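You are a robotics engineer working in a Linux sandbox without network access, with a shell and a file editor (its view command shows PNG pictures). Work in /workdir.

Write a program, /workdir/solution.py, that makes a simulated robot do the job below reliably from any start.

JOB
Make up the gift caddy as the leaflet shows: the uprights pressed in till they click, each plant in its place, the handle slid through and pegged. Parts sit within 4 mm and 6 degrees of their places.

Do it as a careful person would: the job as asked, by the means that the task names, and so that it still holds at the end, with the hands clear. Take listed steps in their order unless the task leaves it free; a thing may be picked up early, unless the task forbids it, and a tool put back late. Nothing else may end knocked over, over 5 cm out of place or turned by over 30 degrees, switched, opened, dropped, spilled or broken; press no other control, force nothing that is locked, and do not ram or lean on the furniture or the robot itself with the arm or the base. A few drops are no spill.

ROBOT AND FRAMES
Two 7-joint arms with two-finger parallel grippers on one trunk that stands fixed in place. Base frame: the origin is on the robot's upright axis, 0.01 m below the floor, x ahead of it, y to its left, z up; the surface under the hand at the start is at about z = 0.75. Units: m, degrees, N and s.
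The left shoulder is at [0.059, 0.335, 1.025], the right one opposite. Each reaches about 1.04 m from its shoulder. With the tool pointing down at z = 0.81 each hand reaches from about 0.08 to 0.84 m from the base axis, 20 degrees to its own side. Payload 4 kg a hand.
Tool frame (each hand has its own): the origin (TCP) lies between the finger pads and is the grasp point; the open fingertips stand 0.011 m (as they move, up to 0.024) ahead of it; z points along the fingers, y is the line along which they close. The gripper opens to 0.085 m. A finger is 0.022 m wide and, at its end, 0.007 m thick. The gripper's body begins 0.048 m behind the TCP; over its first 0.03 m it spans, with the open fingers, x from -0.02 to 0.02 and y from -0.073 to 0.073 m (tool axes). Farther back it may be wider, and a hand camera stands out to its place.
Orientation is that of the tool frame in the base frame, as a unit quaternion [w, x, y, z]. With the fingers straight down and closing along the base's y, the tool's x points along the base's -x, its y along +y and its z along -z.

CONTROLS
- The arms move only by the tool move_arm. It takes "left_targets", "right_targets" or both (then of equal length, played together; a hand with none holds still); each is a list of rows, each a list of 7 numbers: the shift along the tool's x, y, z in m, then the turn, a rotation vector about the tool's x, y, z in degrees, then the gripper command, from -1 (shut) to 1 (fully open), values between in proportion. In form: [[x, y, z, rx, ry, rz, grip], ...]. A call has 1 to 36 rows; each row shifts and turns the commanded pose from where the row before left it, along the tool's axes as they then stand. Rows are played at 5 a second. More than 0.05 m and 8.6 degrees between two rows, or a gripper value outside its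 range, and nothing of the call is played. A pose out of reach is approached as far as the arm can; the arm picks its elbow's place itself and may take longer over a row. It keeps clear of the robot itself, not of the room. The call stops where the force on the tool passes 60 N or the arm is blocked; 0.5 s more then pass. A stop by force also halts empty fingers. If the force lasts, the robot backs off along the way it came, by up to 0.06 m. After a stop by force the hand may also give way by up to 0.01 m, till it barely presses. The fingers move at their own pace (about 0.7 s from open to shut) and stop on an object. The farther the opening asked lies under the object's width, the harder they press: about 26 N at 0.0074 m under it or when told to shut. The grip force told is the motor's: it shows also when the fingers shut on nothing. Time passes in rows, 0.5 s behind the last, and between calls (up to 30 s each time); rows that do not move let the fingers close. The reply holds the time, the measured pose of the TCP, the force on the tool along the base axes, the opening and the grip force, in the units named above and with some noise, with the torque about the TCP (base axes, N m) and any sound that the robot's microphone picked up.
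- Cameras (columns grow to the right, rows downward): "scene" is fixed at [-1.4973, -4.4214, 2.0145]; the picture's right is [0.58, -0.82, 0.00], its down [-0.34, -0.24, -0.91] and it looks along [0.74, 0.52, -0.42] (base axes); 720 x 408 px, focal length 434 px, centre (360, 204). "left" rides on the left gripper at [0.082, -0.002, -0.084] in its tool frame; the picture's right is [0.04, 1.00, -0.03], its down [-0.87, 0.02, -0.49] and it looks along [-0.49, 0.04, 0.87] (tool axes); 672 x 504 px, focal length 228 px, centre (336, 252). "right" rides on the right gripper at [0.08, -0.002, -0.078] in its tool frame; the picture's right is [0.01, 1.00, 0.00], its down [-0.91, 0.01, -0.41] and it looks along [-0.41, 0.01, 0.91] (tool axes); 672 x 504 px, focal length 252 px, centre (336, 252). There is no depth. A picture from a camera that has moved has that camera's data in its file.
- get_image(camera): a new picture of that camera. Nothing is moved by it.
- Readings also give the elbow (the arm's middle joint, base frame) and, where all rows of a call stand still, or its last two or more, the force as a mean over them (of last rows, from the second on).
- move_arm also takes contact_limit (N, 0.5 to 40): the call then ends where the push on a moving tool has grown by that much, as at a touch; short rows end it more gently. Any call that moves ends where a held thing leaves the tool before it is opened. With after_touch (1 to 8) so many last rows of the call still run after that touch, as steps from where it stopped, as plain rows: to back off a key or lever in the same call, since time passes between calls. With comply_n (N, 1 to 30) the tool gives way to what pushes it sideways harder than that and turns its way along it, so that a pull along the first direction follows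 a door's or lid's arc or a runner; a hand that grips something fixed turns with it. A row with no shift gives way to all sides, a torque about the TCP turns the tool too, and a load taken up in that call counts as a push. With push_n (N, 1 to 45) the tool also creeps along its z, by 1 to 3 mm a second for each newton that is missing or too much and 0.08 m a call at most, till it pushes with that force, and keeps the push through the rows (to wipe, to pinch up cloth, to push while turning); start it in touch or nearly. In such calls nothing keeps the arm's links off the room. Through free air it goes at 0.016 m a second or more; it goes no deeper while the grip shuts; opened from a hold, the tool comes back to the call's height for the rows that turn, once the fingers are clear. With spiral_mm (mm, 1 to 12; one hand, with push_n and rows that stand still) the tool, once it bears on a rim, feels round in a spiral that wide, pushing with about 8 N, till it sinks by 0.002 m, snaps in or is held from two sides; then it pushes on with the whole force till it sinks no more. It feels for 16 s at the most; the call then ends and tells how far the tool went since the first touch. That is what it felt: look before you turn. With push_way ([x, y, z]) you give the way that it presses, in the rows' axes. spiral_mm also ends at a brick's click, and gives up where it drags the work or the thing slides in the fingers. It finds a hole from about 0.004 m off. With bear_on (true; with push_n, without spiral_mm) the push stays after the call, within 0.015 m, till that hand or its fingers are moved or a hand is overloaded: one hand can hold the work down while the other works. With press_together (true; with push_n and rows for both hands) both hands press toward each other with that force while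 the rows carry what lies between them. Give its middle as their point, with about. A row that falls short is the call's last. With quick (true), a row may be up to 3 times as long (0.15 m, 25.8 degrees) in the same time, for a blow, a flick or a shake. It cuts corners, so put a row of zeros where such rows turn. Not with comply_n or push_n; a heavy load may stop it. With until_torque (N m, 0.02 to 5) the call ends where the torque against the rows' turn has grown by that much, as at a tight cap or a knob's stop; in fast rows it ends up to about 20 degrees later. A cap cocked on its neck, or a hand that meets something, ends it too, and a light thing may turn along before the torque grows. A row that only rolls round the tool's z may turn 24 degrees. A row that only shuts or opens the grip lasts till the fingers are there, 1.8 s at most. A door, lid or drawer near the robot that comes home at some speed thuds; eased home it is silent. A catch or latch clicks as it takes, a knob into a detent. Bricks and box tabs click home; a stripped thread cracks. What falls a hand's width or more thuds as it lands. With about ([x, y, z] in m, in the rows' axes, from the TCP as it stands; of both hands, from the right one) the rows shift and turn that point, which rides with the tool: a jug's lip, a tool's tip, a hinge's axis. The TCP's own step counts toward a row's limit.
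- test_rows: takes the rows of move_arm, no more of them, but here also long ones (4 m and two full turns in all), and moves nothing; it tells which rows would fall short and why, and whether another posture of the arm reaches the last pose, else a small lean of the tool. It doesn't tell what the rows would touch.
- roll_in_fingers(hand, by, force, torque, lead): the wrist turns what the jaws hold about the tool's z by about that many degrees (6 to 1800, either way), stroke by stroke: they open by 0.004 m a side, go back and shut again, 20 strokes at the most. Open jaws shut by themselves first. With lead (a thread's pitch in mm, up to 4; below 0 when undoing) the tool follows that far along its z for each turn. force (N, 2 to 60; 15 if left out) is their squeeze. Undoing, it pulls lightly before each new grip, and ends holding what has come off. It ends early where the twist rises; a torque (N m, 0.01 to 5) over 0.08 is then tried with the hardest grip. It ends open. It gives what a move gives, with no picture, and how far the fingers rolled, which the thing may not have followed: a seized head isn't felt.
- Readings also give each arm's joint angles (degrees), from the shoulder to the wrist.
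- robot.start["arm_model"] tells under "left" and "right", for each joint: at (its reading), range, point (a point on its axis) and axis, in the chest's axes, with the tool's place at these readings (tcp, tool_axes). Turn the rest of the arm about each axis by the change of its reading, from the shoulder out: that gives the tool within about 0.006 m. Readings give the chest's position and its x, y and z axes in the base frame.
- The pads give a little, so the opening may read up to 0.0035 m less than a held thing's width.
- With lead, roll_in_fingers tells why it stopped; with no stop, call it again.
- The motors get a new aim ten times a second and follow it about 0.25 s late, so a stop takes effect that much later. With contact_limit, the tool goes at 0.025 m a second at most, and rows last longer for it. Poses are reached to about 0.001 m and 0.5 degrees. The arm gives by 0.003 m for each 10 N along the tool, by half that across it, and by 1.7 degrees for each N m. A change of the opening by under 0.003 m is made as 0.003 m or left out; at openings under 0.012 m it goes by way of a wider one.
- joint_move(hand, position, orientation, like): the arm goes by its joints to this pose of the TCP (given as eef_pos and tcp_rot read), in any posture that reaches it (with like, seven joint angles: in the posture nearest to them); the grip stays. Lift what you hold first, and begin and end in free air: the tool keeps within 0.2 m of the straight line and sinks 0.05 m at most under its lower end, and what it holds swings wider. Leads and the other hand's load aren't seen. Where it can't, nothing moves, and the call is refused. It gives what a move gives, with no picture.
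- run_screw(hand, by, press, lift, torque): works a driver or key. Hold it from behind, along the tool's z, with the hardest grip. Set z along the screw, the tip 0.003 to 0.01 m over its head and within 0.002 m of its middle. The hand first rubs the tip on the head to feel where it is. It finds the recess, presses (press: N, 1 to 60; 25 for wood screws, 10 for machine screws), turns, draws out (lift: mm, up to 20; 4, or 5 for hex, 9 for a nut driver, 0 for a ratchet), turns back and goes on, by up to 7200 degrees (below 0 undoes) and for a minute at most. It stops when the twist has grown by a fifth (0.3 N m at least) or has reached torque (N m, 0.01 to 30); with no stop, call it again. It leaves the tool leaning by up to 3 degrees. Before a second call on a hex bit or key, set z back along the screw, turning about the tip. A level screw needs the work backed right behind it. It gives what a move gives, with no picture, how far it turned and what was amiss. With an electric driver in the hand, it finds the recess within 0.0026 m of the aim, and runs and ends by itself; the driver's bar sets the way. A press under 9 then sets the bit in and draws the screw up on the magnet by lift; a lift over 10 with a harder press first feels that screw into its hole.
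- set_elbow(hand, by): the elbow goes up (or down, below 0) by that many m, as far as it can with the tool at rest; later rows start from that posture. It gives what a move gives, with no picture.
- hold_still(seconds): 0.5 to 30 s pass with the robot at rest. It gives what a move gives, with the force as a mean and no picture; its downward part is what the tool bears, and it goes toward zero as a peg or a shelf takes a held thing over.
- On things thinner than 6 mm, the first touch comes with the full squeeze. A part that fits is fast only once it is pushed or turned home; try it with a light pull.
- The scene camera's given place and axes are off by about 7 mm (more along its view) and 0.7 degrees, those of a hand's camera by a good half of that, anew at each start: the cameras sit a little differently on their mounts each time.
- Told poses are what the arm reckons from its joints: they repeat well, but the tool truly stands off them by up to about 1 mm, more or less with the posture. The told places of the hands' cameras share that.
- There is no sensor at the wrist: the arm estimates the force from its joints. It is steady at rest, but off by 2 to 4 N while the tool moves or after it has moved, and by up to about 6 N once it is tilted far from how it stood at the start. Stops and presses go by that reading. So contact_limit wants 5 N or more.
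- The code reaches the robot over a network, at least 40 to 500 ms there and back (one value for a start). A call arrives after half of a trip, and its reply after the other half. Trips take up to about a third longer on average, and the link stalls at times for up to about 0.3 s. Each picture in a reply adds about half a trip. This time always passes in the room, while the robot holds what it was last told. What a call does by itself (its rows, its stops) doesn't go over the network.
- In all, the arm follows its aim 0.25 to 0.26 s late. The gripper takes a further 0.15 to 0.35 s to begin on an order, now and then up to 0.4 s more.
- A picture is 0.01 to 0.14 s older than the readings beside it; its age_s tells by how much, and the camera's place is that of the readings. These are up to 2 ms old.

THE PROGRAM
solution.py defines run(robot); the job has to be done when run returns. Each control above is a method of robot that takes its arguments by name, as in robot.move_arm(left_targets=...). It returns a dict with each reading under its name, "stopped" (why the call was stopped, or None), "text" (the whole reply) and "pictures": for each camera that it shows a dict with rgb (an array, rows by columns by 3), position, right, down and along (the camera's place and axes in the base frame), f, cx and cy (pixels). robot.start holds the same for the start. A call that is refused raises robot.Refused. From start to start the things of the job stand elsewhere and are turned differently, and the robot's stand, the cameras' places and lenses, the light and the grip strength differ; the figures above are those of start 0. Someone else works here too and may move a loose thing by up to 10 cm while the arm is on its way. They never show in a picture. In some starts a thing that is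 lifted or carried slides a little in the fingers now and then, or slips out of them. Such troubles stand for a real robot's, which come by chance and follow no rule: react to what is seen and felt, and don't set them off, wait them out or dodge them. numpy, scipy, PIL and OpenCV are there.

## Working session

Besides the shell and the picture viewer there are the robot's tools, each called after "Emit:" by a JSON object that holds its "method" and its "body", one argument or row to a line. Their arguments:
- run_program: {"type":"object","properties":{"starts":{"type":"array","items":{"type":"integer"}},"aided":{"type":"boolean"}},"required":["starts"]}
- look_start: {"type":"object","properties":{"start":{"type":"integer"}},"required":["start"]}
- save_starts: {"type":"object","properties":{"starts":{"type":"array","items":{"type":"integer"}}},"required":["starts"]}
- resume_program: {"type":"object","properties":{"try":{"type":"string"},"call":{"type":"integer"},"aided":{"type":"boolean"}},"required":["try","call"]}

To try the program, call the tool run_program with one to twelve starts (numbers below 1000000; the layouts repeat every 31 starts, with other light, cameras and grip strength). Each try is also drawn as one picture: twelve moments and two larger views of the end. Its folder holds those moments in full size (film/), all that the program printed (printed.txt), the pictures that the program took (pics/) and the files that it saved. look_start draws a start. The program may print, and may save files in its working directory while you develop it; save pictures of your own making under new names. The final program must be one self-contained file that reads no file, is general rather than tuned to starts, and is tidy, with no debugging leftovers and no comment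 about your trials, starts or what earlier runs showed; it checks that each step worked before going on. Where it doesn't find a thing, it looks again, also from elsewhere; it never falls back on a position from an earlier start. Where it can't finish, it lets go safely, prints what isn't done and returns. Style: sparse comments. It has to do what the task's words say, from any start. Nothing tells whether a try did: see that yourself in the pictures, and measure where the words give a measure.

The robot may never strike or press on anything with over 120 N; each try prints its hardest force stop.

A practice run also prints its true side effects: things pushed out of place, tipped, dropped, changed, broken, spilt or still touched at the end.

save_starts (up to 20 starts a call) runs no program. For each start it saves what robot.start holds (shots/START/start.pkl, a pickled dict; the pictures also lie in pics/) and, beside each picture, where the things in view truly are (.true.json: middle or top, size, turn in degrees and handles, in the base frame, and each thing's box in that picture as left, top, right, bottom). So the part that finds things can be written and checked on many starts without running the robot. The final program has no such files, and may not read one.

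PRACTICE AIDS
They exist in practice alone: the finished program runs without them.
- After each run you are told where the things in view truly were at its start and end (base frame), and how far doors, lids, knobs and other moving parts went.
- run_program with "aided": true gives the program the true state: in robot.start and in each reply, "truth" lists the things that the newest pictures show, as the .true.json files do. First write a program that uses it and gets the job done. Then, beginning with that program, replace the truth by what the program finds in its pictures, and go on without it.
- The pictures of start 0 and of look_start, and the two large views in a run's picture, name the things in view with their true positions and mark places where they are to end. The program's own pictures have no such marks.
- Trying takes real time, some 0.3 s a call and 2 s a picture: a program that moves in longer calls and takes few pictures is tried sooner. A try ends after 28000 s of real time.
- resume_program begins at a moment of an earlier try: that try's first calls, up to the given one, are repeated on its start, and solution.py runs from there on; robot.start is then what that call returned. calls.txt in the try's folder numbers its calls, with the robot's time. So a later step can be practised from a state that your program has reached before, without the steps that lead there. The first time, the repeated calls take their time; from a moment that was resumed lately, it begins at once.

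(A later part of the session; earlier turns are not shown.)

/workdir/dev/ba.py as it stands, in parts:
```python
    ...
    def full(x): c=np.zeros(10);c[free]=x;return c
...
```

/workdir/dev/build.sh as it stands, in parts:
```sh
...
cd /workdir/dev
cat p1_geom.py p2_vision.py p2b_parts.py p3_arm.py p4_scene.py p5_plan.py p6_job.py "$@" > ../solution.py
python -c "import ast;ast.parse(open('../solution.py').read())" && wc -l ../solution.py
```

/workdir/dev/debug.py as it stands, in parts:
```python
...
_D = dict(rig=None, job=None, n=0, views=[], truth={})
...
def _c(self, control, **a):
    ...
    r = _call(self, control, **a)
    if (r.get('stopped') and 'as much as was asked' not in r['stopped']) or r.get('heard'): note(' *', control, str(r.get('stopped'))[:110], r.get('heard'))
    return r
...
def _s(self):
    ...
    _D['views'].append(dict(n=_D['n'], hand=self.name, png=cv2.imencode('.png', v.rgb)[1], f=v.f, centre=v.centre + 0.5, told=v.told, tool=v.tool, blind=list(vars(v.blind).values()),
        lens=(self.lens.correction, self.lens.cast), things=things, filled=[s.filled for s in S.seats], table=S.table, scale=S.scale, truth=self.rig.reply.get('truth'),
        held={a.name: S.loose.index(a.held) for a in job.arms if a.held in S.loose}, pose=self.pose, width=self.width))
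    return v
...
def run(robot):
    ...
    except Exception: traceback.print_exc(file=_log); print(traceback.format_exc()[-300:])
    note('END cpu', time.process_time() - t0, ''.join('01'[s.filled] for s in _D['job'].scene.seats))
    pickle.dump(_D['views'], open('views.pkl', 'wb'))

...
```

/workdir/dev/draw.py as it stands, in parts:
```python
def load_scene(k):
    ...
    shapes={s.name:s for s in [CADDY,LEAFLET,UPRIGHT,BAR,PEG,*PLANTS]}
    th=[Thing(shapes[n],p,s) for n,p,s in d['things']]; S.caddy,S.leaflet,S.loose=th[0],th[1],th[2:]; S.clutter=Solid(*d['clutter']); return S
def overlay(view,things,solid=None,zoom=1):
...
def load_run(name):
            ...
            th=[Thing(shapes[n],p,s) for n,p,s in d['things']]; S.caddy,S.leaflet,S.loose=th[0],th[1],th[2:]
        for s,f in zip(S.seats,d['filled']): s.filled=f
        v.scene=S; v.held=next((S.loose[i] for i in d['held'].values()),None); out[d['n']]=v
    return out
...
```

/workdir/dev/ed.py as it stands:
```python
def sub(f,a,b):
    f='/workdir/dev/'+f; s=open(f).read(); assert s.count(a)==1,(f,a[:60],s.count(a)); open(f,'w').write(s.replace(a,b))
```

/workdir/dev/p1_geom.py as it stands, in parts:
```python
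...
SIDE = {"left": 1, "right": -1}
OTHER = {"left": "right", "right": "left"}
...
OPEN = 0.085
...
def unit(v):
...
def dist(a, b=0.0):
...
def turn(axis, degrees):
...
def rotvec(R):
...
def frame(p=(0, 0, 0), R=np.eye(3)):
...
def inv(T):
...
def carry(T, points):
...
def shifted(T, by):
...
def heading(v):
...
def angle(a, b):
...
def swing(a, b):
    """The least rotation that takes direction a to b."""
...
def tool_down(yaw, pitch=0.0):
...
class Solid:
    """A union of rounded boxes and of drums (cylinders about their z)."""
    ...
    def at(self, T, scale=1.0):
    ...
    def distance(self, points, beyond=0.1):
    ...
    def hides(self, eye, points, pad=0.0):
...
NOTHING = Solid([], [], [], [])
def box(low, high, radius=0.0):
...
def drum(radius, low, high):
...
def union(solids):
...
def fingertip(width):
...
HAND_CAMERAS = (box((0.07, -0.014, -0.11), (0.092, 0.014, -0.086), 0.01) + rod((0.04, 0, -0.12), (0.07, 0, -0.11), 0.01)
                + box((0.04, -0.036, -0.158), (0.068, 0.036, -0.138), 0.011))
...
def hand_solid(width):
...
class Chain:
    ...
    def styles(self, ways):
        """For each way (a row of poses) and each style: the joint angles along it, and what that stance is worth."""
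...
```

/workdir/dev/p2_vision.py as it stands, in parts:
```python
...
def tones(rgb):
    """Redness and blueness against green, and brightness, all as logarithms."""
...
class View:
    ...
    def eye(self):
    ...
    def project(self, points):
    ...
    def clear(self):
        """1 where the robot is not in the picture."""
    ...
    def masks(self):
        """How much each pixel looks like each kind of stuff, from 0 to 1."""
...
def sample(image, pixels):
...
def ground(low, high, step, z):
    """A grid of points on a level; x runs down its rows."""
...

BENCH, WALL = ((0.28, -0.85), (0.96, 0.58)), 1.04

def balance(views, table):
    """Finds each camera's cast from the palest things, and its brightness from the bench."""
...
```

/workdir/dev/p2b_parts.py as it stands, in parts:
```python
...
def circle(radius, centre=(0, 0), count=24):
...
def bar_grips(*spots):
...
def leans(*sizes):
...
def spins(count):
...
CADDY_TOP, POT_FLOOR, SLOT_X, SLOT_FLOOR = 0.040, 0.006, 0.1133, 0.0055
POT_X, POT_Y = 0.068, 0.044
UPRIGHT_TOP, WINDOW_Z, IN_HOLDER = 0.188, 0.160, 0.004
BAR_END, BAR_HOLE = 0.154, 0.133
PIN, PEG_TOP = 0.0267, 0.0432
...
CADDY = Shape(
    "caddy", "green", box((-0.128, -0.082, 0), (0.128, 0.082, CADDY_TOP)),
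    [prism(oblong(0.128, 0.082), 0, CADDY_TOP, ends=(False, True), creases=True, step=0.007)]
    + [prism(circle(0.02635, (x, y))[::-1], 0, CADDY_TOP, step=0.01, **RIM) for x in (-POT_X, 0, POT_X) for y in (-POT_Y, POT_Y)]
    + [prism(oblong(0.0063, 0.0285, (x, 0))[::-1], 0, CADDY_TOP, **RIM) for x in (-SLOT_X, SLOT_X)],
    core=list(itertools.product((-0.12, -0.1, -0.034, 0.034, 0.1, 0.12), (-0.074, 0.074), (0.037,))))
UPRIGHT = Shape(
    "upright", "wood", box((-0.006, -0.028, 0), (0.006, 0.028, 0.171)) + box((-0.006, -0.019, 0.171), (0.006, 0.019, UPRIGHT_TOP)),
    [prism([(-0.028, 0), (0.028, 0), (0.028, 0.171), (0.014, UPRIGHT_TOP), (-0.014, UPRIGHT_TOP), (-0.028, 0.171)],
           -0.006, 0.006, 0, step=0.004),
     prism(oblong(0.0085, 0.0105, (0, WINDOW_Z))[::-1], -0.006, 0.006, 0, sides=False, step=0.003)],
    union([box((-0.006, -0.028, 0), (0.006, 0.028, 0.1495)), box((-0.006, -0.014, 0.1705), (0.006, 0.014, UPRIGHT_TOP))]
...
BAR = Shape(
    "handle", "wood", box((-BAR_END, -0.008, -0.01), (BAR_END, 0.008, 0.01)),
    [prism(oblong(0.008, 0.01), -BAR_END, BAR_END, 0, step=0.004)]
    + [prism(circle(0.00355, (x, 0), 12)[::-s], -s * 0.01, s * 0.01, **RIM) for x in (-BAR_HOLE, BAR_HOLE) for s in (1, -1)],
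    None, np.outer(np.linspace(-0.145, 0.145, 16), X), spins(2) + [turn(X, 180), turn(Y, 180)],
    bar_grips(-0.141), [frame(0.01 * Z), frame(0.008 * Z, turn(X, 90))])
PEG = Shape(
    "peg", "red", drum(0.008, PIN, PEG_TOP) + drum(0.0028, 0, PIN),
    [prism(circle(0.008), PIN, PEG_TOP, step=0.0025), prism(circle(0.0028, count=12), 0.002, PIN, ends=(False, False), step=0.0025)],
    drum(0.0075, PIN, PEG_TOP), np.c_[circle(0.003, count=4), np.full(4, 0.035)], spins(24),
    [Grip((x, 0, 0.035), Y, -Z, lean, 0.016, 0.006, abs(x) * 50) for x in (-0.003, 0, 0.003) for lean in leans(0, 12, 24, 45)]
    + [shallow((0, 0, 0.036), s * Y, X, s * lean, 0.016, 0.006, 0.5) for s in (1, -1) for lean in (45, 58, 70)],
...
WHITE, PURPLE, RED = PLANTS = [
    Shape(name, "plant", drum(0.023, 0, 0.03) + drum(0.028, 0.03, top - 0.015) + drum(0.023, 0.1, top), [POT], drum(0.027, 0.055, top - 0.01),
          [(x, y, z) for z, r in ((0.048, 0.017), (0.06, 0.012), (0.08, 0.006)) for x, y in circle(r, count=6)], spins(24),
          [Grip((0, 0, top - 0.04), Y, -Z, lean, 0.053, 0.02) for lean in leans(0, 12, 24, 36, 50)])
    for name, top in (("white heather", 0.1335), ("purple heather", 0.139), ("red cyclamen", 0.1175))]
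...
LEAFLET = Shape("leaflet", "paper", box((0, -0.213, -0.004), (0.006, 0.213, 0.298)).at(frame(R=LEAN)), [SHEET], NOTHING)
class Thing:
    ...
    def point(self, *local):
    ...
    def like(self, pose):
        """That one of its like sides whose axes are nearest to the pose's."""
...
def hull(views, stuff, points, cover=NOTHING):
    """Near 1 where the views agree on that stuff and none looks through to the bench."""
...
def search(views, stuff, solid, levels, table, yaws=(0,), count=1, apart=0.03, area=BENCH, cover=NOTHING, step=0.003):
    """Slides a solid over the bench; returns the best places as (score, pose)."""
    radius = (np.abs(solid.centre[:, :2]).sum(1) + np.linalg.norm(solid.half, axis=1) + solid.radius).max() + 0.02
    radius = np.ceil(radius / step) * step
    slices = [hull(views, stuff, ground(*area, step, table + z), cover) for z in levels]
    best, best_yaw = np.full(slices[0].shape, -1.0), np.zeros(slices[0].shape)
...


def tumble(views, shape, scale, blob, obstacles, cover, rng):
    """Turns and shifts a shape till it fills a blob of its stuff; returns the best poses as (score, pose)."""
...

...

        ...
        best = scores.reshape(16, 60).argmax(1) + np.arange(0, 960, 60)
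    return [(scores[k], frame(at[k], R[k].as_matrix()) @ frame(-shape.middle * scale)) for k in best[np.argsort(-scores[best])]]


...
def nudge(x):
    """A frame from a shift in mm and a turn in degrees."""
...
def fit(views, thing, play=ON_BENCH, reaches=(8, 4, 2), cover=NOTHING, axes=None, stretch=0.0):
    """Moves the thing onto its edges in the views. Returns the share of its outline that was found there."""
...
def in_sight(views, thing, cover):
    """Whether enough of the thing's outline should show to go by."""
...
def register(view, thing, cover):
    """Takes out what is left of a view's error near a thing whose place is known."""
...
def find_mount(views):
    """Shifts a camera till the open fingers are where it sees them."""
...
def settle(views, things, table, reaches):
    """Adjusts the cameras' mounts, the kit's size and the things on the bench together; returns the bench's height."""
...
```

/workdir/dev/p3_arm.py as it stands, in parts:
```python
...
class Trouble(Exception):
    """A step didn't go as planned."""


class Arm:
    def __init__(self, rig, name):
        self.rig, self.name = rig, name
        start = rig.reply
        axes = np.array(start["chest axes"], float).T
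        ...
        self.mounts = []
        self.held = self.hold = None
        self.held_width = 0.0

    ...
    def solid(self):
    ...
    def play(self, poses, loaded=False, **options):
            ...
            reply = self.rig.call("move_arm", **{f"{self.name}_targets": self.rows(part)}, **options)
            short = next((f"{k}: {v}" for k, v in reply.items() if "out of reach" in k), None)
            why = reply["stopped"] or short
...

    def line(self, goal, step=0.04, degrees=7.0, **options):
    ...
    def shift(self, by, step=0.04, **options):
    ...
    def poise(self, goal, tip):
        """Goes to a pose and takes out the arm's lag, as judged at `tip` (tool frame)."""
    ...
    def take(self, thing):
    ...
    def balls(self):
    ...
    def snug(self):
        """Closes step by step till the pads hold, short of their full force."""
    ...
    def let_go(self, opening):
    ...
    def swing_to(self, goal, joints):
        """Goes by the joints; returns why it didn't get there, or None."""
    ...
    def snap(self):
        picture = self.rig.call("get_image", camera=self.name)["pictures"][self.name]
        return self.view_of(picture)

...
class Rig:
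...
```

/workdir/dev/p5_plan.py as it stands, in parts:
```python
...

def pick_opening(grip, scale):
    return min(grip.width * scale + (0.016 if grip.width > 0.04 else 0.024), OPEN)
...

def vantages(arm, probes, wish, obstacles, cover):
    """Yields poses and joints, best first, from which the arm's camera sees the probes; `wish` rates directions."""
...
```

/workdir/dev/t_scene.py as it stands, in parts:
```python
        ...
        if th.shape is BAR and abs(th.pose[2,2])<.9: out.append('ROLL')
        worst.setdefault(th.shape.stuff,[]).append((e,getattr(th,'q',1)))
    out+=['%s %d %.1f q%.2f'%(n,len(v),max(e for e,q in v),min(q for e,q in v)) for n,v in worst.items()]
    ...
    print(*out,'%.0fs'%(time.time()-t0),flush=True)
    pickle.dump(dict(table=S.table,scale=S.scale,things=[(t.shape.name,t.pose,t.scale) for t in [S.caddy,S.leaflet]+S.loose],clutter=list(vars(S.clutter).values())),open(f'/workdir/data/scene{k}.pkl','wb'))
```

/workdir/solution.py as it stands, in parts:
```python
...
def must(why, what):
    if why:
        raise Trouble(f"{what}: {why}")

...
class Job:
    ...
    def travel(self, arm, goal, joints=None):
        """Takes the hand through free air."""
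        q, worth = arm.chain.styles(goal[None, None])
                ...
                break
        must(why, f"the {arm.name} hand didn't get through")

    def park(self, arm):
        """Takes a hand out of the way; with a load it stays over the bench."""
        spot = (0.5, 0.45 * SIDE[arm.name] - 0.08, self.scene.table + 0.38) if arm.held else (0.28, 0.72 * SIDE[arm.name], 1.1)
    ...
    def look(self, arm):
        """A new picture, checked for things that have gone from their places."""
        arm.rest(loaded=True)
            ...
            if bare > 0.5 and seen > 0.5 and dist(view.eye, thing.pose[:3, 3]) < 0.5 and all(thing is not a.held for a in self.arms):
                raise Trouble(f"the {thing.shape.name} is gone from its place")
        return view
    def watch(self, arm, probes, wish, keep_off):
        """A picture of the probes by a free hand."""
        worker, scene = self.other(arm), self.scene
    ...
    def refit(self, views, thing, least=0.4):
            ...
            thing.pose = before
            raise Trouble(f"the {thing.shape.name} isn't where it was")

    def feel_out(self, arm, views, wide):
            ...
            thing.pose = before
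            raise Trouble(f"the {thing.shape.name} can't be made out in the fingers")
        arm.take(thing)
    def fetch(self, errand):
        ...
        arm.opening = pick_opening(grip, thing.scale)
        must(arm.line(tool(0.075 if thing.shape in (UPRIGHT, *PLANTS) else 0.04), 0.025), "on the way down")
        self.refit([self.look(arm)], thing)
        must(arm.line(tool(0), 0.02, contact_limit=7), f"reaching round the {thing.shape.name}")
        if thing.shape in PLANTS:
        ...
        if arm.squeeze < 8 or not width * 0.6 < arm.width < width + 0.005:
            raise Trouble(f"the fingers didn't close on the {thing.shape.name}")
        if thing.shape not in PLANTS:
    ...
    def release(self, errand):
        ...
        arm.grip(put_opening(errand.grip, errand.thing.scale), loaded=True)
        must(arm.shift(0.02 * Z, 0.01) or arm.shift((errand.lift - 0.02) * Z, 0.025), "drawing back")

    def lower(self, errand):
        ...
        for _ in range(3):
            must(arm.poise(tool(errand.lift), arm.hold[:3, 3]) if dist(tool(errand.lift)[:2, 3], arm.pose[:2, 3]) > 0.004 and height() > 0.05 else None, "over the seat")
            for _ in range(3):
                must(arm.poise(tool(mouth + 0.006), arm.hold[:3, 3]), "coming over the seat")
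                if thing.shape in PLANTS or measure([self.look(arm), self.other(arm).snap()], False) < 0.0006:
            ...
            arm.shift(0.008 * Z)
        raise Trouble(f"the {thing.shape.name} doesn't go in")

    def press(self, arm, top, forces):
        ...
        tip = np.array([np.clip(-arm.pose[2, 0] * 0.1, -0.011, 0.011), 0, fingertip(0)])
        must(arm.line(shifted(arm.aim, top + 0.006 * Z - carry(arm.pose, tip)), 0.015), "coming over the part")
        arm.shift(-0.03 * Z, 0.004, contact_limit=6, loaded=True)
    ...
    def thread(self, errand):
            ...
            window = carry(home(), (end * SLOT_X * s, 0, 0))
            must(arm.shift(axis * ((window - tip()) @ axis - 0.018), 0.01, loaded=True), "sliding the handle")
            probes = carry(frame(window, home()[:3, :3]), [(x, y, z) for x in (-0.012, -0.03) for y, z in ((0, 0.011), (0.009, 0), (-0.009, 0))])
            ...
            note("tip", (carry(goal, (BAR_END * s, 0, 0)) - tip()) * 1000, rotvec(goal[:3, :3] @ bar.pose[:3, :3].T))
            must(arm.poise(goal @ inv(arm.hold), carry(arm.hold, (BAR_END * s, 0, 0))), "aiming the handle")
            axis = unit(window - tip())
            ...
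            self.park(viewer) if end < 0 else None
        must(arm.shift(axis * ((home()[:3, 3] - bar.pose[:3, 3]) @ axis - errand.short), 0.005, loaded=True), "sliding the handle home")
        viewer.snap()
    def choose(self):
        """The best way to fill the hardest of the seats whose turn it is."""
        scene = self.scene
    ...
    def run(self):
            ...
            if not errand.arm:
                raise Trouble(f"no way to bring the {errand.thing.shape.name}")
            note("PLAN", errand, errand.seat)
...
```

```bash
cd /workdir/dev && sed -n 285,303p p6_job.py; cat e10.py; ls ../runs | tail -20; cat ../runs/019_start*/log.txt | tail -80
```

```text
        step = min(seat.step for seat in scene.seats if not seat.filled)
        best = [max((Errand(scene, thing, seat).plan(self.arms) for thing in scene.loose if thing.shape is seat.shape), key=lambda e: e.worth)
                for seat in scene.seats if seat.step == step and not seat.filled]
        return min(best, key=lambda e: e.worth if e.arm else 99)

    def deliver(self, errand):
        arm, seat, scene = errand.arm, errand.seat, self.scene
        self.rig.heard.clear()
        self.thread(errand) if errand.sliding else self.lower(errand)
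        self.release(errand)
        scene.loose.remove(errand.thing)
        seat.filled = True
        part = scene.part(seat)
        if seat.shape is UPRIGHT and not self.rig.clicked:
            self.press(arm, part.point(0, 0, UPRIGHT_TOP + 0.002), (15, 25, 35, 45, 45))
        arm.opening = OPEN
        views = [self.look(arm), self.other(arm).snap()]
        self.refit(views, scene.caddy)
        part = scene.part(seat)


def run(robot):
    job=Job(robot); S=job.scene; _D['rig']=job.rig
    for arm in job.arms: arm.shift((1.1-arm.pose[2,3])*Z)
    job.survey(); L,R=job.arms; job.park(R)
    rng=np.random.default_rng(int(S.table*1e5))
    def tr(p):
        T=[t for t in job.rig.reply['truth'] if 'mini' in t['name']]
        return min(T,key=lambda t:dist(t['centre'][:2],p[:2])) if T else None
    n=0
    for rep in range(4):
      for plant in [t for t in S.loose if t.shape in PLANTS]:
        mode=['bed','shut','bedshut'][(n+rep)%3]; n+=1
        lean=rng.choice([0,12,-12,24,-24,36,-36]); g=next(g for g in plant.shape.grips if g.lean==lean)
        poses=plant.pose@np.array(plant.shape.turns)@g.pose(plant.scale)
        way,style,q,worth=stances(L,np.stack([shifted(poses,0.15*Z),poses],1),pick_opening(g,plant.scale),S.obstacles(plant)+STAND)
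        if not len(way): continue
        k=rng.integers(min(len(way),40)); goal=poses[way[k]]
        try: job.travel(L,shifted(goal,0.15*Z),q[k])
        except Trouble: continue
        L.grip(pick_opening(g,plant.scale)); L.snap(); t0=tr(plant.pose[:3,3])
        if not t0 or t0['tilt']>5: continue
        d=np.r_[t0['centre'][:2]-plant.pose[:2,3],0]; plant.pose=shifted(plant.pose,d); goal=shifted(goal,d)
        L.line(goal,0.02); W=[]
        def w(): W.append(L.width*1000)
        def snug():
            for _ in range(6):
                if L.squeeze>11 and L.width-L.opening>0.0035: break
                L.grip(min(L.width,L.opening+0.003)-0.0062 if L.squeeze>11 else L.opening-0.0055)
        if mode=='bed': L.grip(g.width*plant.scale); snug()
        else: L.grip(0.0)
        w(); F=0
        if 'bed' in mode:
            for _ in range(2):
                L.shift(-0.003*Z,0.002,loaded=True); F=max(F,L.force[2]); L.shift(0.003*Z,loaded=True)
                if mode=='bed': snug()
                w()
        t1=tr(plant.pose[:3,3]); h=L.aim; why=L.shift(0.03*Z,0.008); w()
        for _ in range(3):
            why=why or L.play([shifted(h,0.03*Z+0.012*np.array(v))@frame(R=turn(Z,a)) for v,a in (((1,0,0),4),((0,1,1),0),((-1,0,0),-4),((0,-1,1),0),((0,0,0),0))]*3); w()
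        t2=tr(plant.pose[:3,3])
        note('T',mode,plant.shape.name,lean,np.array(W),'F',F,'tilt',t1['tilt'],t2['tilt'],'slip',30-(t2['centre'][2]-t1['centre'][2])*1000,'turn',t0.get('yaw'),t2.get('yaw'),'LOST' if why else '')
        if not why: L.line(h,0.008)
        L.grip(pick_opening(g,plant.scale)); L.shift(0.15*Z,0.025)
    print('ok')
014_start17
014_start18
014_start19
014_start31
015_start1
015_start8
016_start1
017_start1
018_start1
018_start8
019_start1
019_start5
019_start8
019_start9
020_start1
021_start1
022_start1
022_start5
022_start8
022_start9
228 544 travel no free way
228 544 TROUBLE the left hand didn't get through: no free way
228 544 TROUBLE no view of the work
228 544 END cpu 161.7 11110000000
47 88 PLAN right upright [713.6 -325.8] w12 lean 12 short 0 worth 6.3 seat [-113.3 0.0 5.5]
51 126 refit upright q0.92 d [-0.7 0.1 0.0] [0.2 0.1 -0.5] err [-0.0 1.0 -0.1] tilt 0
54 129 refit upright q1.00 d [0.5 -0.1 0.0] [0.0 -0.1 0.6] err [0.3 0.9 -0.1] tilt 0
56 134 grip 0.0128 0.01272 42.9
61 141 refit caddy q0.97 d [0.1 -0.6 0.1] [0.0 -0.0 -0.1] err [1.0 0.5 -0.7] tilt 0
61 141 travel no free way
61 141 travel no free way
61 141 travel no free way
61 141 travel no free way
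61 141 TROUBLE the left hand didn't get through: no free way
61 141 travel no free way
61 141 travel no free way
61 141 travel no free way
61 141 travel no free way
61 141 TROUBLE the left hand didn't get through: no free way
61 141 travel no free way
65 183 watch left [-78.9 -79.6 83.9]
65 183 refit caddy q0.91 d [-0.1 0.4 0.6] [0.0 -0.0 0.2] err [0.9 0.9 -0.1] tilt 0
65 183 in hand upright q0.78 d [0.2 1.1 1.3] [0.1 -0.1 0.4] err [-0.2 1.6 0.9] tilt 0
65 183 miss [-0.5 -1.4] 100.6
66 186 poise 1 [-0.2 0.1 -0.0]
69 186 refit caddy q0.87 d [-0.1 -0.1 -0.1] [0.0 -0.0 -0.1] err [0.8 0.8 -0.3] tilt 0
69 186 in hand upright q0.89 d [0.1 -0.7 -0.0] [-0.1 0.1 0.1] err [0.5 1.4 1.0] tilt 0
69 186 miss [0.3 0.2] 42.75
70 190 down True 2.947 [-0.5 0.1 -0.2]
77 201  * move_arm None snap
77 201 push 15 None [-1.4 -1.4 15.1] ['snap'] [-0.2 0.3 -2.0]
81 204 refit caddy q0.88 d [0.3 0.0 -0.1] [0.0 -0.0 -0.0] err [1.1 0.9 -0.4] tilt 0
81 204 seated upright q0.88 d [-0.8 -0.2 0.4] [0.1 -0.3 0.6] err [-0.4 1.1 0.5] tilt 0
81 204 PLAN right upright [712.1 -394.6] w12 lean 12 short 0 worth 6.6 seat [113.3 0.0 5.5]
86 219 refit upright q0.99 d [-0.5 -0.0 0.0] [0.1 -0.0 0.2] err [0.4 1.2 -0.1] tilt 0
89 222 refit upright q0.99 d [-0.3 -0.3 0.0] [-0.1 -0.1 0.2] err [-0.0 1.0 -0.1] tilt 0
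91 227 grip 0.0128 0.01272 43.1
96 233 refit caddy q0.95 d [-0.3 -0.3 0.1] [-0.0 -0.0 -0.0] err [0.8 0.6 -0.3] tilt 0
96 233 travel no free way
96 233 travel no free way
96 233 travel no free way
96 233 travel no free way
96 233 TROUBLE the left hand didn't get through: no free way
96 233 travel no free way
96 233 travel no free way
96 233 travel no free way
96 233 travel no free way
96 233 TROUBLE the left hand didn't get through: no free way
101 274 watch left [-64.8 90.8 84.7]
101 274 refit caddy q0.80 d [-0.2 0.1 -0.4] [0.0 -0.0 -0.1] err [0.6 0.7 -0.7] tilt 0
101 274 in hand upright q0.78 d [1.1 0.1 -0.1] [-0.2 0.0 0.1] err [1.2 0.9 -0.6] tilt 0
101 274 miss [-1.9 0.5] 100.1
105 280 poise 4 [-0.9 1.3 -0.2]
108 280 refit caddy q0.84 d [0.1 0.0 0.1] [0.0 -0.0 -0.0] err [0.7 0.7 -0.7] tilt 0
108 280 in hand upright q0.88 d [-0.8 -0.1 -1.0] [0.0 0.2 -0.1] err [0.5 0.3 -1.2] tilt 1
108 280 miss [1.7 -1.2] 41.46
112 285 poise 4 [0.5 -0.3 0.2]
115 286 refit caddy q0.78 d [-0.3 -0.0 -0.1] [0.0 -0.0 -0.0] err [0.4 0.7 -0.7] tilt 0
115 286 in hand upright q0.91 d [0.1 -0.4 -0.1] [-0.0 -0.1 0.1] err [0.7 0.1 -0.9] tilt 0
115 286 miss [-1.0 0.7] 42.83
119 290 poise 4 [0.9 -0.3 -0.3]
122 291 refit caddy q0.82 d [0.4 0.0 -0.0] [0.0 -0.0 0.0] err [0.7 0.8 -0.7] tilt 0
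122 291 in hand upright q0.90 d [0.5 0.1 -0.1] [0.0 0.1 0.0] err [1.3 0.5 -1.7] tilt 0
122 291 miss [-1.0 0.3] 42.07
123 295 down True 0.8676 [-1.6 0.7 -0.1]
130 306  * move_arm None snap
130 306 push 15 None [-4.8 -0.6 15.1] ['snap'] [0.7 0.3 -0.8]
134 309 refit caddy q0.82 d [0.0 0.0 -0.1] [0.0 -0.0 0.1] err [0.7 0.8 -0.8] tilt 0
134 309 seated upright q0.87 d [-1.0 -0.9 -0.0] [-0.3 0.1 -0.1] err [-0.2 0.4 -0.9] tilt 0
134 309 PLAN right purple heather [686.9 153.8] w53 lean 36 short 0 worth 5.3 seat [68.0 44.0 6.0]
140 326 refit purple heather q0.00 d [0.0 0.0 0.0] [0.0 0.0 0.0] err [0.9 2.8 -0.2] tilt 0
143 328 refit purple heather q0.00 d [0.0 0.0 0.0] [0.0 0.0 0.0] err [0.9 2.8 -0.2] tilt 0
145 334 snug 56.18 56.3 0.2
146 336 snug 53.08 54.1 39.5
147 337  * move_arm stopped in row 1 (right hand): the held thing left the tool; the commanded pose is now the measured one None
147 337 snug 49.98 54.4 16.1
147 337 grip 0.0544 0.05618 16.1
153 346 refit caddy q0.00 d [0.0 0.0 0.0] [0.0 0.0 0.0] err [0.7 0.8 -0.8] tilt 0
153 346 TROUBLE the caddy isn't where it was
153 346 END cpu 122.3 11000000000
```

View /workdir/start0/pics/000_left.png

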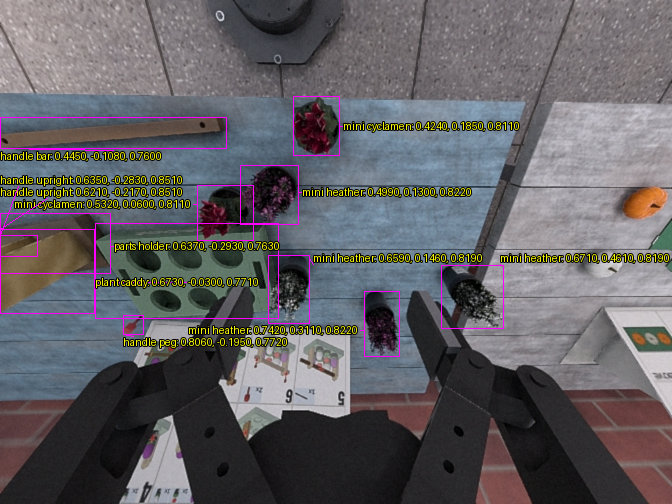

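```bash
cd /workdir/dev && cat > p4_scene.py <<'EOF'


# ---------------------------------------------------------------- the scene

class Seat:
    """A place in the caddy, in its frame. `part` is what is in it, `done` that this is home."""

    def __init__(self, step, shape, *at):
        self.step, self.shape, self.at = step, shape, np.array(at)
        self.part, self.done = None, False


def leaflet_steps():
    bar = SLOT_FLOOR + WINDOW_Z
    return ([Seat(2, UPRIGHT, x, 0, SLOT_FLOOR) for x in (-SLOT_X, SLOT_X)]
            + [Seat(3, plant, k * POT_X, POT_Y, POT_FLOOR) for k, plant in zip((-1, 0, 1), (WHITE, RED, PURPLE))]
            + [Seat(4, plant, k * POT_X, -POT_Y, POT_FLOOR) for k, plant in zip((-1, 0, 1), (PURPLE, RED, WHITE))]
            + [Seat(5, BAR, 0, 0, bar)]
            + [Seat(6, PEG, x, 0, bar + 0.01 - PIN) for x in (-BAR_HOLE, BAR_HOLE)])


def solid_of(things, *but):
    return union(t.solid for t in things if t not in but)


def share(views, thing, stuff, cover):
    """How much of the thing's core looks like that stuff, and how many sightings that rests on."""
    points, yes, seen = carry(thing.pose, thing.shape.core * thing.scale), 0.0, 1e-6
    for view in views:
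        pixels = view.project(points)
        open_ = sample(view.clear, pixels) * ~cover.hides(view.eye, points, 0.004)
        yes, seen = yes + (open_ * sample(view.masks[stuff], pixels)).sum(), seen + open_.sum()
    return yes / seen, seen / len(points)


def plant_kind(views, plant, cover):
    def tone(z):
        points = carry(plant.pose, np.c_[np.r_[circle(0.004, count=6), circle(0.01, count=12)], np.full(18, z)] * plant.scale)
        seen = [(tones(sample(v.smooth, v.project(points))) - v.lens.cast)[
            (sample(v.clear, v.project(points)) > 0.9) & ~cover.hides(v.eye, points)] for v in views]
        return np.median(np.concatenate(seen + [np.zeros((1, 3))]), 0)

    leaves, crown = tone(0.075), tone(0.105)
    if crown[0] < 0.17:
        return WHITE
    return RED if crown[0] - crown[1] > 0.45 or crown[0] - leaves[0] > 0.5 else PURPLE


class Scene:
    """What is known about the bench."""

    def __init__(self):
        self.table, self.scale = 0.745, 1.0
        self.caddy = self.leaflet = None
        self.loose, self.clutter, self.seats = [], NOTHING, leaflet_steps()
        self.bar_seat = next(seat for seat in self.seats if seat.shape is BAR)
        self.bare = np.zeros((0, 3))

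    def place(self, seat):
        """Where a seat's part belongs; the pegs' places go with the handle."""
        if seat.shape is PEG and self.bar_seat.part:
            return self.bar_seat.part.like(self.caddy.pose) @ frame((seat.at - self.bar_seat.at) * self.scale)
        return self.caddy.pose @ frame(seat.at * self.scale)

    @property
    def fitted(self):
        return [seat.part for seat in self.seats if seat.part]

    @property
    def things(self):
        return [self.caddy, *self.loose, *self.fitted]

    @property
    def due(self):
        step = min((seat.step for seat in self.seats if not seat.done), default=0)
        return [seat for seat in self.seats if seat.step == step and not seat.done]

    def cover(self, *but):
        return union(t.shape.cover.at(t.pose, t.scale) for t in self.things if t not in but)

    def obstacles(self, *but):
        if self.caddy is None:
            return box((0.3, -1, 0), (1.2, 1, self.table + 0.22)) + box((0.86, -0.6, 0), (1.2, 0.3, self.table + 0.32))
        room = box((0.2, -2, 0), (2, 2, self.table)) + box((WALL + 0.06, -2, 0), (2, 2, 2))
        return room + self.clutter + self.leaflet.solid + solid_of(self.things, *but)

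    def move(self, thing, pose):
        """Notes a thing's new pose; the caddy takes its parts along."""
        for part in self.fitted * (thing is self.caddy):
            part.pose = pose @ inv(thing.pose) @ part.pose
        thing.pose = pose

    def read(self, views, held=()):
        """Finds everything in views that cover the bench."""
        first = self.caddy is None
        if first:
            balance(views, self.table)
            for lens in dict.fromkeys(v.lens for v in views):
                find_mount([v for v in views if v.lens is lens])
        self.loose = list(held)
        self.find_caddy(views)
        self.find_leaflet(views)
        for seat in self.seats:
            if seat.part:
                self.check(views, seat)
        self.find_wood(views)
        if first:
            self.table = settle(views, self.things, self.table, (3, 2))
            self.scale = self.caddy.scale
        self.find_plants(views)
        self.find_pegs(views)
        if not held:
            self.find_strays(views)
        self.find_clutter(views)

    def check(self, views, seat):
        """Sees whether a seat's part is still there, and whether it is home."""
        part, cover = seat.part, self.cover(seat.part)
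        if part.shape in PLANTS:
            there, seen = share(views, part, "plant", cover)
            note("check", part.shape.name, there, seen)
            if there < 0.5 and seen > 0.5:
                seat.part, seat.done = None, False
        elif in_sight(views, part, cover):
            seen = copy(part)
            play = {UPRIGHT: (1, 1, 4, 0.3, 0.3, 0.3), BAR: (15, 1, 1, 0.5, 0.5, 0.5), PEG: (1, 1, 10, 1, 1, 0)}[part.shape]
            quality = fit(views, seen, play, (10, 6, 3, 2), cover, frame(part.middle, self.caddy.pose[:3, :3]))
            note("check", seen, quality, part.pose)
            if quality < 0.45:
                seat.part, seat.done = None, False
                return
            part.pose = seen.pose
            off = carry(inv(self.place(seat)), part.pose[:3, 3])
            note("off", off * 1000)
            seat.done = {UPRIGHT: seat.done and off[2] < 0.003, BAR: abs(off[0]) < 0.002, PEG: off[2] < 0.0025}[part.shape]

    def wanted(self, *shapes):
        return sum(seat.shape in shapes and not seat.part for seat in self.seats) - sum(t.shape in shapes for t in self.loose)

    def find_caddy(self, views):
        first, caddy = self.caddy is None, copy(self.caddy)
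        if first or fit(views, caddy, cover=self.cover(self.caddy)) < 0.6:
            _, pose = search(views, "green", CADDY.solid.at(frame(), self.scale), [0.037], self.table, range(0, 180, 4), step=0.004)[0]
            caddy = Thing(CADDY, pose, self.scale)
            if first:
                fit(views, caddy, (20, 20, 10, 0.03, 0.03, 10), (14, 8), stretch=0.05)
                self.table = settle(views, [caddy], caddy.pose[2, 3], (8, 4, 2))
                self.scale = caddy.scale
            caddy.pose = caddy.like(frame(R=turn(Z, -90)) if first else self.caddy.pose)
            parts = NOTHING if first else solid_of(self.fitted).at(caddy.pose @ inv(self.caddy.pose))
            if fit(views, caddy, reaches=(10, 5, 2), cover=parts) < 0.5:
                raise Trouble("the caddy isn't in sight")
        self.caddy = self.caddy or caddy
        self.move(self.caddy, caddy.pose)

    def find_leaflet(self, views):
        _, pose = search(views, "paper", box((0.005, -0.21, 0), (0.03, 0.21, 0.1)), [0.015], self.table, range(-45, 46, 3),
                         area=((0.6, -0.65), (1.05, 0.4)), step=0.004)[0]
        tries = [self.leaflet] * bool(self.leaflet) + [Thing(LEAFLET, pose @ frame((-back, 0, 0.004))) for back in (0, 0.03, 0.06, 0.09)]
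        self.leaflet = max(tries, key=lambda t: fit(views, t, (20, 20, 1, 0.03, 1, 10), (20, 12, 6, 3, 2), self.cover(), t.pose, 0.06))

    def keep(self, found, shapes, least, apart):
        """Takes the best of the (quality, thing) pairs that lie apart."""
        kept = []
        note("found", shapes[0].stuff, np.array(sorted(q for q, _ in found)[::-1][:8]) * 10) if found else None
        for quality, thing in sorted(found, key=lambda pair: -pair[0]):
            if quality > least and self.wanted(*shapes) > 0 and all(dist(thing.middle, k.middle) > apart for k in kept):
                kept.append(thing)
                self.loose.append(thing)
        return kept

    def find_wood(self, views):
        s, cover, found = self.scale, self.cover(), []
        for score, pose in search(views, "wood", drum(0.022, 0, 0.2), [0.135 * s, 0.176 * s], self.table, count=6, apart=0.04):
            if score > 0.15 and self.wanted(UPRIGHT) and solid_of(self.fitted).distance(pose[:3, 3] + 0.14 * Z) > 0.015:
                for yaw in range(0, 180, 20):
                    upright = Thing(UPRIGHT, frame(pose[:3, 3] + IN_HOLDER * s * Z, turn(Z, yaw)), s)
                    found.append((fit(views, upright, (20, 20, 0.2, 1, 1, 15), (10, 6, 3, 2), cover), upright))
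        for upright in self.keep(found, [UPRIGHT], 0.55, 0.03):
            self.adopt(upright)
        cover, found = self.cover(), []
        for _, pose in search(views, "wood", BAR.solid.at(frame(0.01 * s * Z), s), [0.016], self.table, range(0, 180, 2),
                              2 * self.wanted(BAR), 0.05, cover=cover):
            for rest in BAR.rests:
                bar = Thing(BAR, pose @ frame(rest[:3, 3] * s, rest[:3, :3]), s)
                found.append((fit(views, bar, cover=cover), bar))
        self.keep(found, [BAR], 0.65, 0)

    def find_plants(self, views):
        cover, found = self.cover() + self.leaflet.solid, []
        for score, pose in search(views, "plant", RED.solid.at(frame(), self.scale), [0.02, 0.05, 0.085], self.table,
                                  count=8, apart=0.045, cover=cover):
            crown = hull(views, "plant", carry(pose, np.c_[circle(0.008, count=6), np.full(6, 0.085)]), cover).mean()
            if self.caddy.solid.distance(pose[:3, 3]) > 0.01 and crown > 0.5:
                found.append((score, Thing(PURPLE, pose, self.scale)))
        for plant in self.keep(found, PLANTS, 0.42, 0.045):
            fit(views, plant, (5, 5, 0.1, 0.03, 0.03, 0), (4, 3, 2), self.cover(plant))
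            plant.shape = plant_kind(views, plant, self.cover(plant))

    def find_pegs(self, views):
        cover, found = self.cover() + self.leaflet.solid, []
        for score, pose in search(views, "red", PEG.solid.at(frame(), self.scale), [0.035 * self.scale], self.table, count=6,
                                  apart=0.02, area=(BENCH[0], (0.95, 0.42)), cover=cover, step=0.002):
            peg = Thing(PEG, pose, self.scale)
            if score > 0.25 and (solid_of(self.things) + self.leaflet.solid).distance(peg.point(0, 0, 0.035)) > 0.004:
                found.append((score * fit(views, peg, (5, 5, 0.1, 0.03, 0.03, 0), (4, 3, 2), cover), peg))
        self.keep(found, [PEG], 0.2, 0.016)

    def find_strays(self, views):
        """Finds what is still missing, however it lies."""
        rng = np.random.default_rng(0)
        for shapes in (PLANTS, [UPRIGHT], [BAR], [PEG]):
            for _ in range(self.wanted(*shapes)):
                shape = max(shapes, key=self.wanted)
                known, cover = solid_of(self.things) + self.leaflet.solid, self.cover() + self.leaflet.solid
                grid = np.stack([ground(*WIDE, 0.008, self.table + z) for z in np.arange(0.006, 0.22, 0.008)])
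                taken = hull(views, shape.stuff, grid, cover) > 0.5
                taken[taken] = known.distance(grid[taken]) > 0.003
                labels, _ = ndimage.label(taken)
                sizes = np.bincount(labels[taken], minlength=1)
                floor, found = box((-2, -2, 0), (2, 2, self.table - 0.004)), []
                for label in np.argsort(-sizes)[:4]:
                    if sizes[label] >= np.prod(shape.size) / 0.008 ** 3 / 8:
                        for score, pose in tumble(views, shape, self.scale, grid[labels == label], floor + cover, cover, rng):
                            for flip in (np.eye(3), turn(X, 180), turn(X, 90) if shape is BAR else turn(Y, 180))[:3 - shape.round]:
                                middle = shape.middle * self.scale
                                thing = Thing(shape, pose @ frame(middle, flip) @ frame(-middle), self.scale)
                                quality = fit(views, thing, (8, 8, 8, 8, 8, 8), (8, 5, 3, 2), cover, frame(thing.middle))
                                found.append((quality * min(1, 2 * score), thing))
                for thing in self.keep(found, shapes, 0.2 if shape in PLANTS else 0.45, np.inf):
                    if shape.round:
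                        down = -thing.pose[2, :3]
                        thing.pose = thing.pose @ frame(R=turn(Z, heading(down)))
                    if shape in PLANTS:
                        thing.shape = plant_kind(views, thing, cover)
                    note("stray", thing, 1, thing.pose)
                    self.adopt(thing)

    def adopt(self, thing):
        """Notes a part that is in a seat already, or partly in."""
        for seat in self.seats:
            if seat.shape is thing.shape and not seat.part and thing.shape not in PLANTS:
                place = self.place(seat)
                off = inv(place) @ thing.like(place)
                if thing.shape is BAR:
                    ends = carry(off, np.outer((-1, 1), X) * BAR_END * self.scale)
                    windows = [[np.interp(x, ends[:, 0], ends[:, k], 1, 1) for k in (1, 2)] for x in np.array([-1, 1]) * SLOT_X * self.scale]
                    inside = min(map(dist, windows)) < 0.005
                else:
                    inside = dist(off[:2, 3]) < 0.004 and off[2, 3] < 0.02 and off[2, 2] > 0.98
                if inside:
                    self.loose.remove(thing)
                    seat.part = thing
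                    return

    def find_clutter(self, views):
        """Boxes round the wooden things that are no part of the job, and the bench's bare spots."""
        self.clutter, known = NOTHING, solid_of(self.things)
        for low, top in ((0.012, 0.029), (0.04, 0.06)):
            grid = ground(*BENCH, 0.005, self.table + low)
            taken = (hull(views, "wood", grid, known) > 0.45) & (known.distance(grid) > 0.008)
            count, labels = cv2.connectedComponents(cv2.morphologyEx(taken.astype(np.uint8), cv2.MORPH_OPEN, np.ones((3, 3))))
            for label in range(1, count):
                centre, size, yaw = cv2.minAreaRect(grid[labels == label][:, :2].astype(np.float32))
                self.clutter += Solid((*centre, self.table + top / 2), turn(Z, yaw), np.r_[np.add(size, 0.006), top] / 2, 0.0)
        grid = ground(*BENCH, 0.01, self.table)
        self.bare = grid[cv2.erode(cv2.medianBlur(hull(views, "bench", grid, known), 3), np.ones((7, 7)), borderValue=0) > 0.5]
EOF
python - <<'EOF'
from ed import sub
sub('p2_vision.py','BENCH, WALL = ((0.28, -0.85), (0.96, 0.58)), 1.04','BENCH, WIDE, WALL = ((0.28, -0.85), (0.96, 0.58)), ((0.24, -0.95), (1.04, 0.75)), 1.04')
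sub('p2b_parts.py','''    return [(scores[k], frame(at[k], R[k].as_matrix()) @ frame(-shape.middle * scale)) for k in best[np.argsort(-scores[best])]]''',
'''    return [(scores[k], frame(at[k], R[k].as_matrix()) @ frame(-shape.middle * scale)) for k in best[np.argsort(-scores[best])[:4]]]''')
sub('p2b_parts.py','''    """Slides a solid over the bench; returns the best places as (score, pose)."""
''','''    """Slides a solid over the bench; returns the best places as (score, pose)."""
    if count < 1:
        return []
''')
s=open('p5_plan.py').read()
a=s.index('def pick_opening'); b=s.index('def vantages')
new='''def raised(poses, by):
    """Poses drawn out of the work: upward, or backward where one finger is lower than the other."""
    return shifted(poses, by * np.where(np.abs(poses[..., 2:3, 1]) < 0.2, Z, -poses[..., :3, 2]))


def pick_opening(grip, scale):
    return min(grip.width * scale + (0.016 if grip.width > 0.04 else 0.024), OPEN)


def put_opening(grip, scale):
    return grip.width * scale + 0.009


class Errand:
    """A thing's way to a seat, or to a spot on the bench. `pick_turn` and `turn` choose among its like sides,
    `mouth` is the seat's depth and `short` how far from home the hand has to leave it."""

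    def __init__(self, scene, thing, seat=None, spot=None):
        self.scene, self.thing, self.seat, self.spot = scene, thing, seat, spot
        shape = thing.shape
        self.sliding = bool(seat) and shape is BAR
        self.pick_lift = 0.11 if shape is UPRIGHT else 0.15
        self.lift = {UPRIGHT: 0.1, BAR: 0.04, PEG: 0.06}.get(shape, 0.15) if seat else 0.15
        self.mouth = {UPRIGHT: CADDY_TOP - SLOT_FLOOR, PEG: PIN}.get(shape, CADDY_TOP - POT_FLOOR) * thing.scale * bool(seat)
        self.plain = thing.pose[2, 2] > 0.99
        self.worth = -np.inf
        self.arm = self.grip = self.pick_turn = self.pick_joints = self.turn = self.joints = self.short = None

    @property
    def place(self):
        return self.scene.place(self.seat) if self.seat else self.spot

    @property
    def home(self):
        return self.place @ self.turn

    @property
    def height(self):
        return self.thing.pose[2, 3] - self.home[2, 3]

    def tool(self, up):
        return shifted(self.home, up * Z) @ inv(self.arm.hold)

    def puts(self, arm, tool, opening, obstacles):
        """Stances for setting the thing down with the tool at that pose in its frame, each with how far short it stops."""
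        shape, s = self.thing.shape, self.thing.scale
        homes = self.place @ shape.turns
        out = -homes[:, :3, 0] if self.sliding else Z
        found = []
        for k, short in enumerate({BAR: (0, 0.038 * s), PEG: (0.003, 0.017 * s)}.get(shape, (0,)) if self.seat else (0,)):
            ends = shifted(homes @ tool, short * out)
            run = [shifted(homes @ tool, t * BAR_RUN * s * out) for t in (1, 0.7, 0.4)] if self.sliding else [shifted(ends, self.lift * Z)]
            way, joints, worth = stances(arm, np.stack(run + [raised(ends, self.lift / 2), ends], 1), opening, obstacles)
            found.append((way, joints, worth - 0.8 * k, np.full(len(way), short)))
        return [np.concatenate(column) for column in zip(*found)]

    def pair(self, arm, grip, tool, picks, obstacles):
        """Keeps the best match of these pick stances with a put stance, if it beats the plan so far."""
        way, joints, worth = picks
        put_way, put_joints, put_worth, short = self.puts(arm, tool, put_opening(grip, self.thing.scale), obstacles)
        apart = np.abs(joints[:, None] - put_joints)
        total = worth[:, None] + put_worth - apart.max(2) / 400 - apart.sum(2) / 1200 - grip.cost
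        total[(joints[:, None, [1, 5]] * put_joints[:, [1, 5]] < 0).any(2)] -= 3
        if total.max(initial=-np.inf) > self.worth:
            i, j = np.unravel_index(total.argmax(), total.shape)
            turns = self.thing.shape.turns
            self.worth, self.arm, self.grip, self.pick_turn, self.pick_joints = total[i, j], arm, grip, turns[way[i]], joints[i]
            self.turn, self.joints, self.short = turns[put_way[j]], put_joints[j], short[j]

    def plan(self, arms):
        thing = self.thing
        obstacles = self.scene.obstacles(thing) + STAND
        for arm in arms:
            if arm.held is thing:
                self.plain = False
                self.pair(arm, arm.grasp, inv(arm.hold), ([0], arm.joints[None], np.full(1, 3.0)), obstacles)
                return self
        for arm, grip in itertools.product(arms, thing.shape.grips):
            tool = grip.pose(thing.scale)
            poses = thing.pose @ thing.shape.turns @ tool
            ways = np.stack([raised(poses, self.pick_lift), raised(poses, 0.05), poses], 1)
            way, joints, worth = stances(arm, ways, pick_opening(grip, thing.scale), obstacles)
            if len(way):
                self.pair(arm, grip, tool, (way, joints, worth - 3 * np.abs(poses[way, 2, 1])), obstacles)
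        return self


class Stroke(Errand):
    """A further push of the handle once it is in the uprights."""
    GRIPS = bar_grips(-0.141, -0.085, -0.03, 0.03, 0.085, 0.141)

    def plan(self, arms):
        bar, gap = self.thing, self.place[:3, 3] - self.thing.pose[:3, 3]
        forward = frame(R=turn(Z, 180 * (gap @ self.place[:3, 0] < 0)))
        bar.pose = bar.like(self.place @ forward)
        obstacles = self.scene.obstacles(bar) + STAND
        options = list(itertools.product(self.GRIPS, BAR.turns[::2], (1, 0.6, 0.3)))
        starts = np.array([bar.pose @ side @ grip.pose(bar.scale) for grip, side, _ in options])
        run = [shifted(starts, t * np.outer([part for *_, part in options], gap)) for t in np.linspace(0, 1, 8)]
        ways = np.stack([raised(starts, self.pick_lift), raised(starts, 0.05), *run, raised(run[-1], self.lift)], 1)
        for arm in arms:
            for way, joints, worth in zip(*stances(arm, ways, 0.04, obstacles, 2000)):
                grip, side, part = options[way]
                if worth - grip.cost + 5 * part > self.worth:
                    self.worth, self.arm, self.grip, self.pick_joints = worth - grip.cost + 5 * part, arm, grip, joints
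                    self.pick_turn, self.turn, self.short = side, forward @ side, (1 - part) * dist(gap)
        return self


def relay(scene, thing, seats, arms, rng):
    """An errand to a bare spot, where possible one from which the thing can be taken to one of the seats."""
    shape, fallback = thing.shape, None
    obstacles = solid_of(scene.things, thing) + scene.clutter + scene.leaflet.solid
    spots = scene.bare[np.argsort(np.linalg.norm(scene.bare - (*scene.caddy.pose[:2, 3] * (0.8, 0.5), scene.table), axis=1)
                                  + rng.uniform(0, 0.2, len(scene.bare)))]
    tries = 0
    for spot in spots:
        rest = shape.rests[rng.integers(len(shape.rests))]
        moved = Thing(shape, frame(spot, turn(Z, rng.uniform(0, 360))) @ frame(rest[:3, 3] * thing.scale, rest[:3, :3]), thing.scale)
        points, radii = moved.solid.balls()
        if (obstacles.distance(points) - radii).min() > 0.025 and scene.caddy.solid.distance(points).min() > 0.05:
            first = Errand(scene, thing, spot=moved.pose).plan(arms)
            fallback = max(first, fallback or first, key=lambda e: e.worth)
            if first.arm and all(Errand(scene, moved, seat).plan(arms).arm for seat in seats[:1]):
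                return first
            tries += 1
            if tries == 30:
                break
    return fallback


def press_stance(arms, top, obstacles):
    """The arm, pose and joints with which shut fingertips come down on a point."""
    axes = np.array([tool_down(yaw, pitch) for yaw in range(0, 360, 15) for pitch in leans(0, 12, 24, 36)])
    poses = np.array([frame(top - R @ press_tip(R), R) for R in axes])
    best = (-np.inf, None, None, None)
    for arm in arms:
        for way, joints, worth in zip(*stances(arm, np.stack([shifted(poses, 0.06 * Z), poses], 1), 0.0, obstacles, 2000)):
            worth -= angle(axes[way, :, 2], -Z) / 30 + np.abs(joints - arm.joints).max() / 100
            best = max(best, (worth, arm, poses[way], joints), key=lambda option: option[0])
    return best[1:]


def press_tip(R):
    return np.array([np.clip(-R[2, 0] * 0.1, -0.011, 0.011), 0, fingertip(0)])


'''
open('p5_plan.py','w').write(s[:a]+new+s[b:])
sub('p3_arm.py','''        self.held = self.hold = None
''','''        self.held = self.hold = self.grasp = self.haven = None
''')
sub('p3_arm.py','''class Arm:
    def __init__''','''class Arm:
    """`hold` is the held thing's pose in the tool, `grasp` the Grip on it and `haven` the last pose in free air."""

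    def __init__''')
sub('p3_arm.py','''    """A step didn't go as planned."""
''','''    """A step didn't go as planned."""


def note(*words):
    pass
''')
EOF
cat > p6_job.py <<'EOF'


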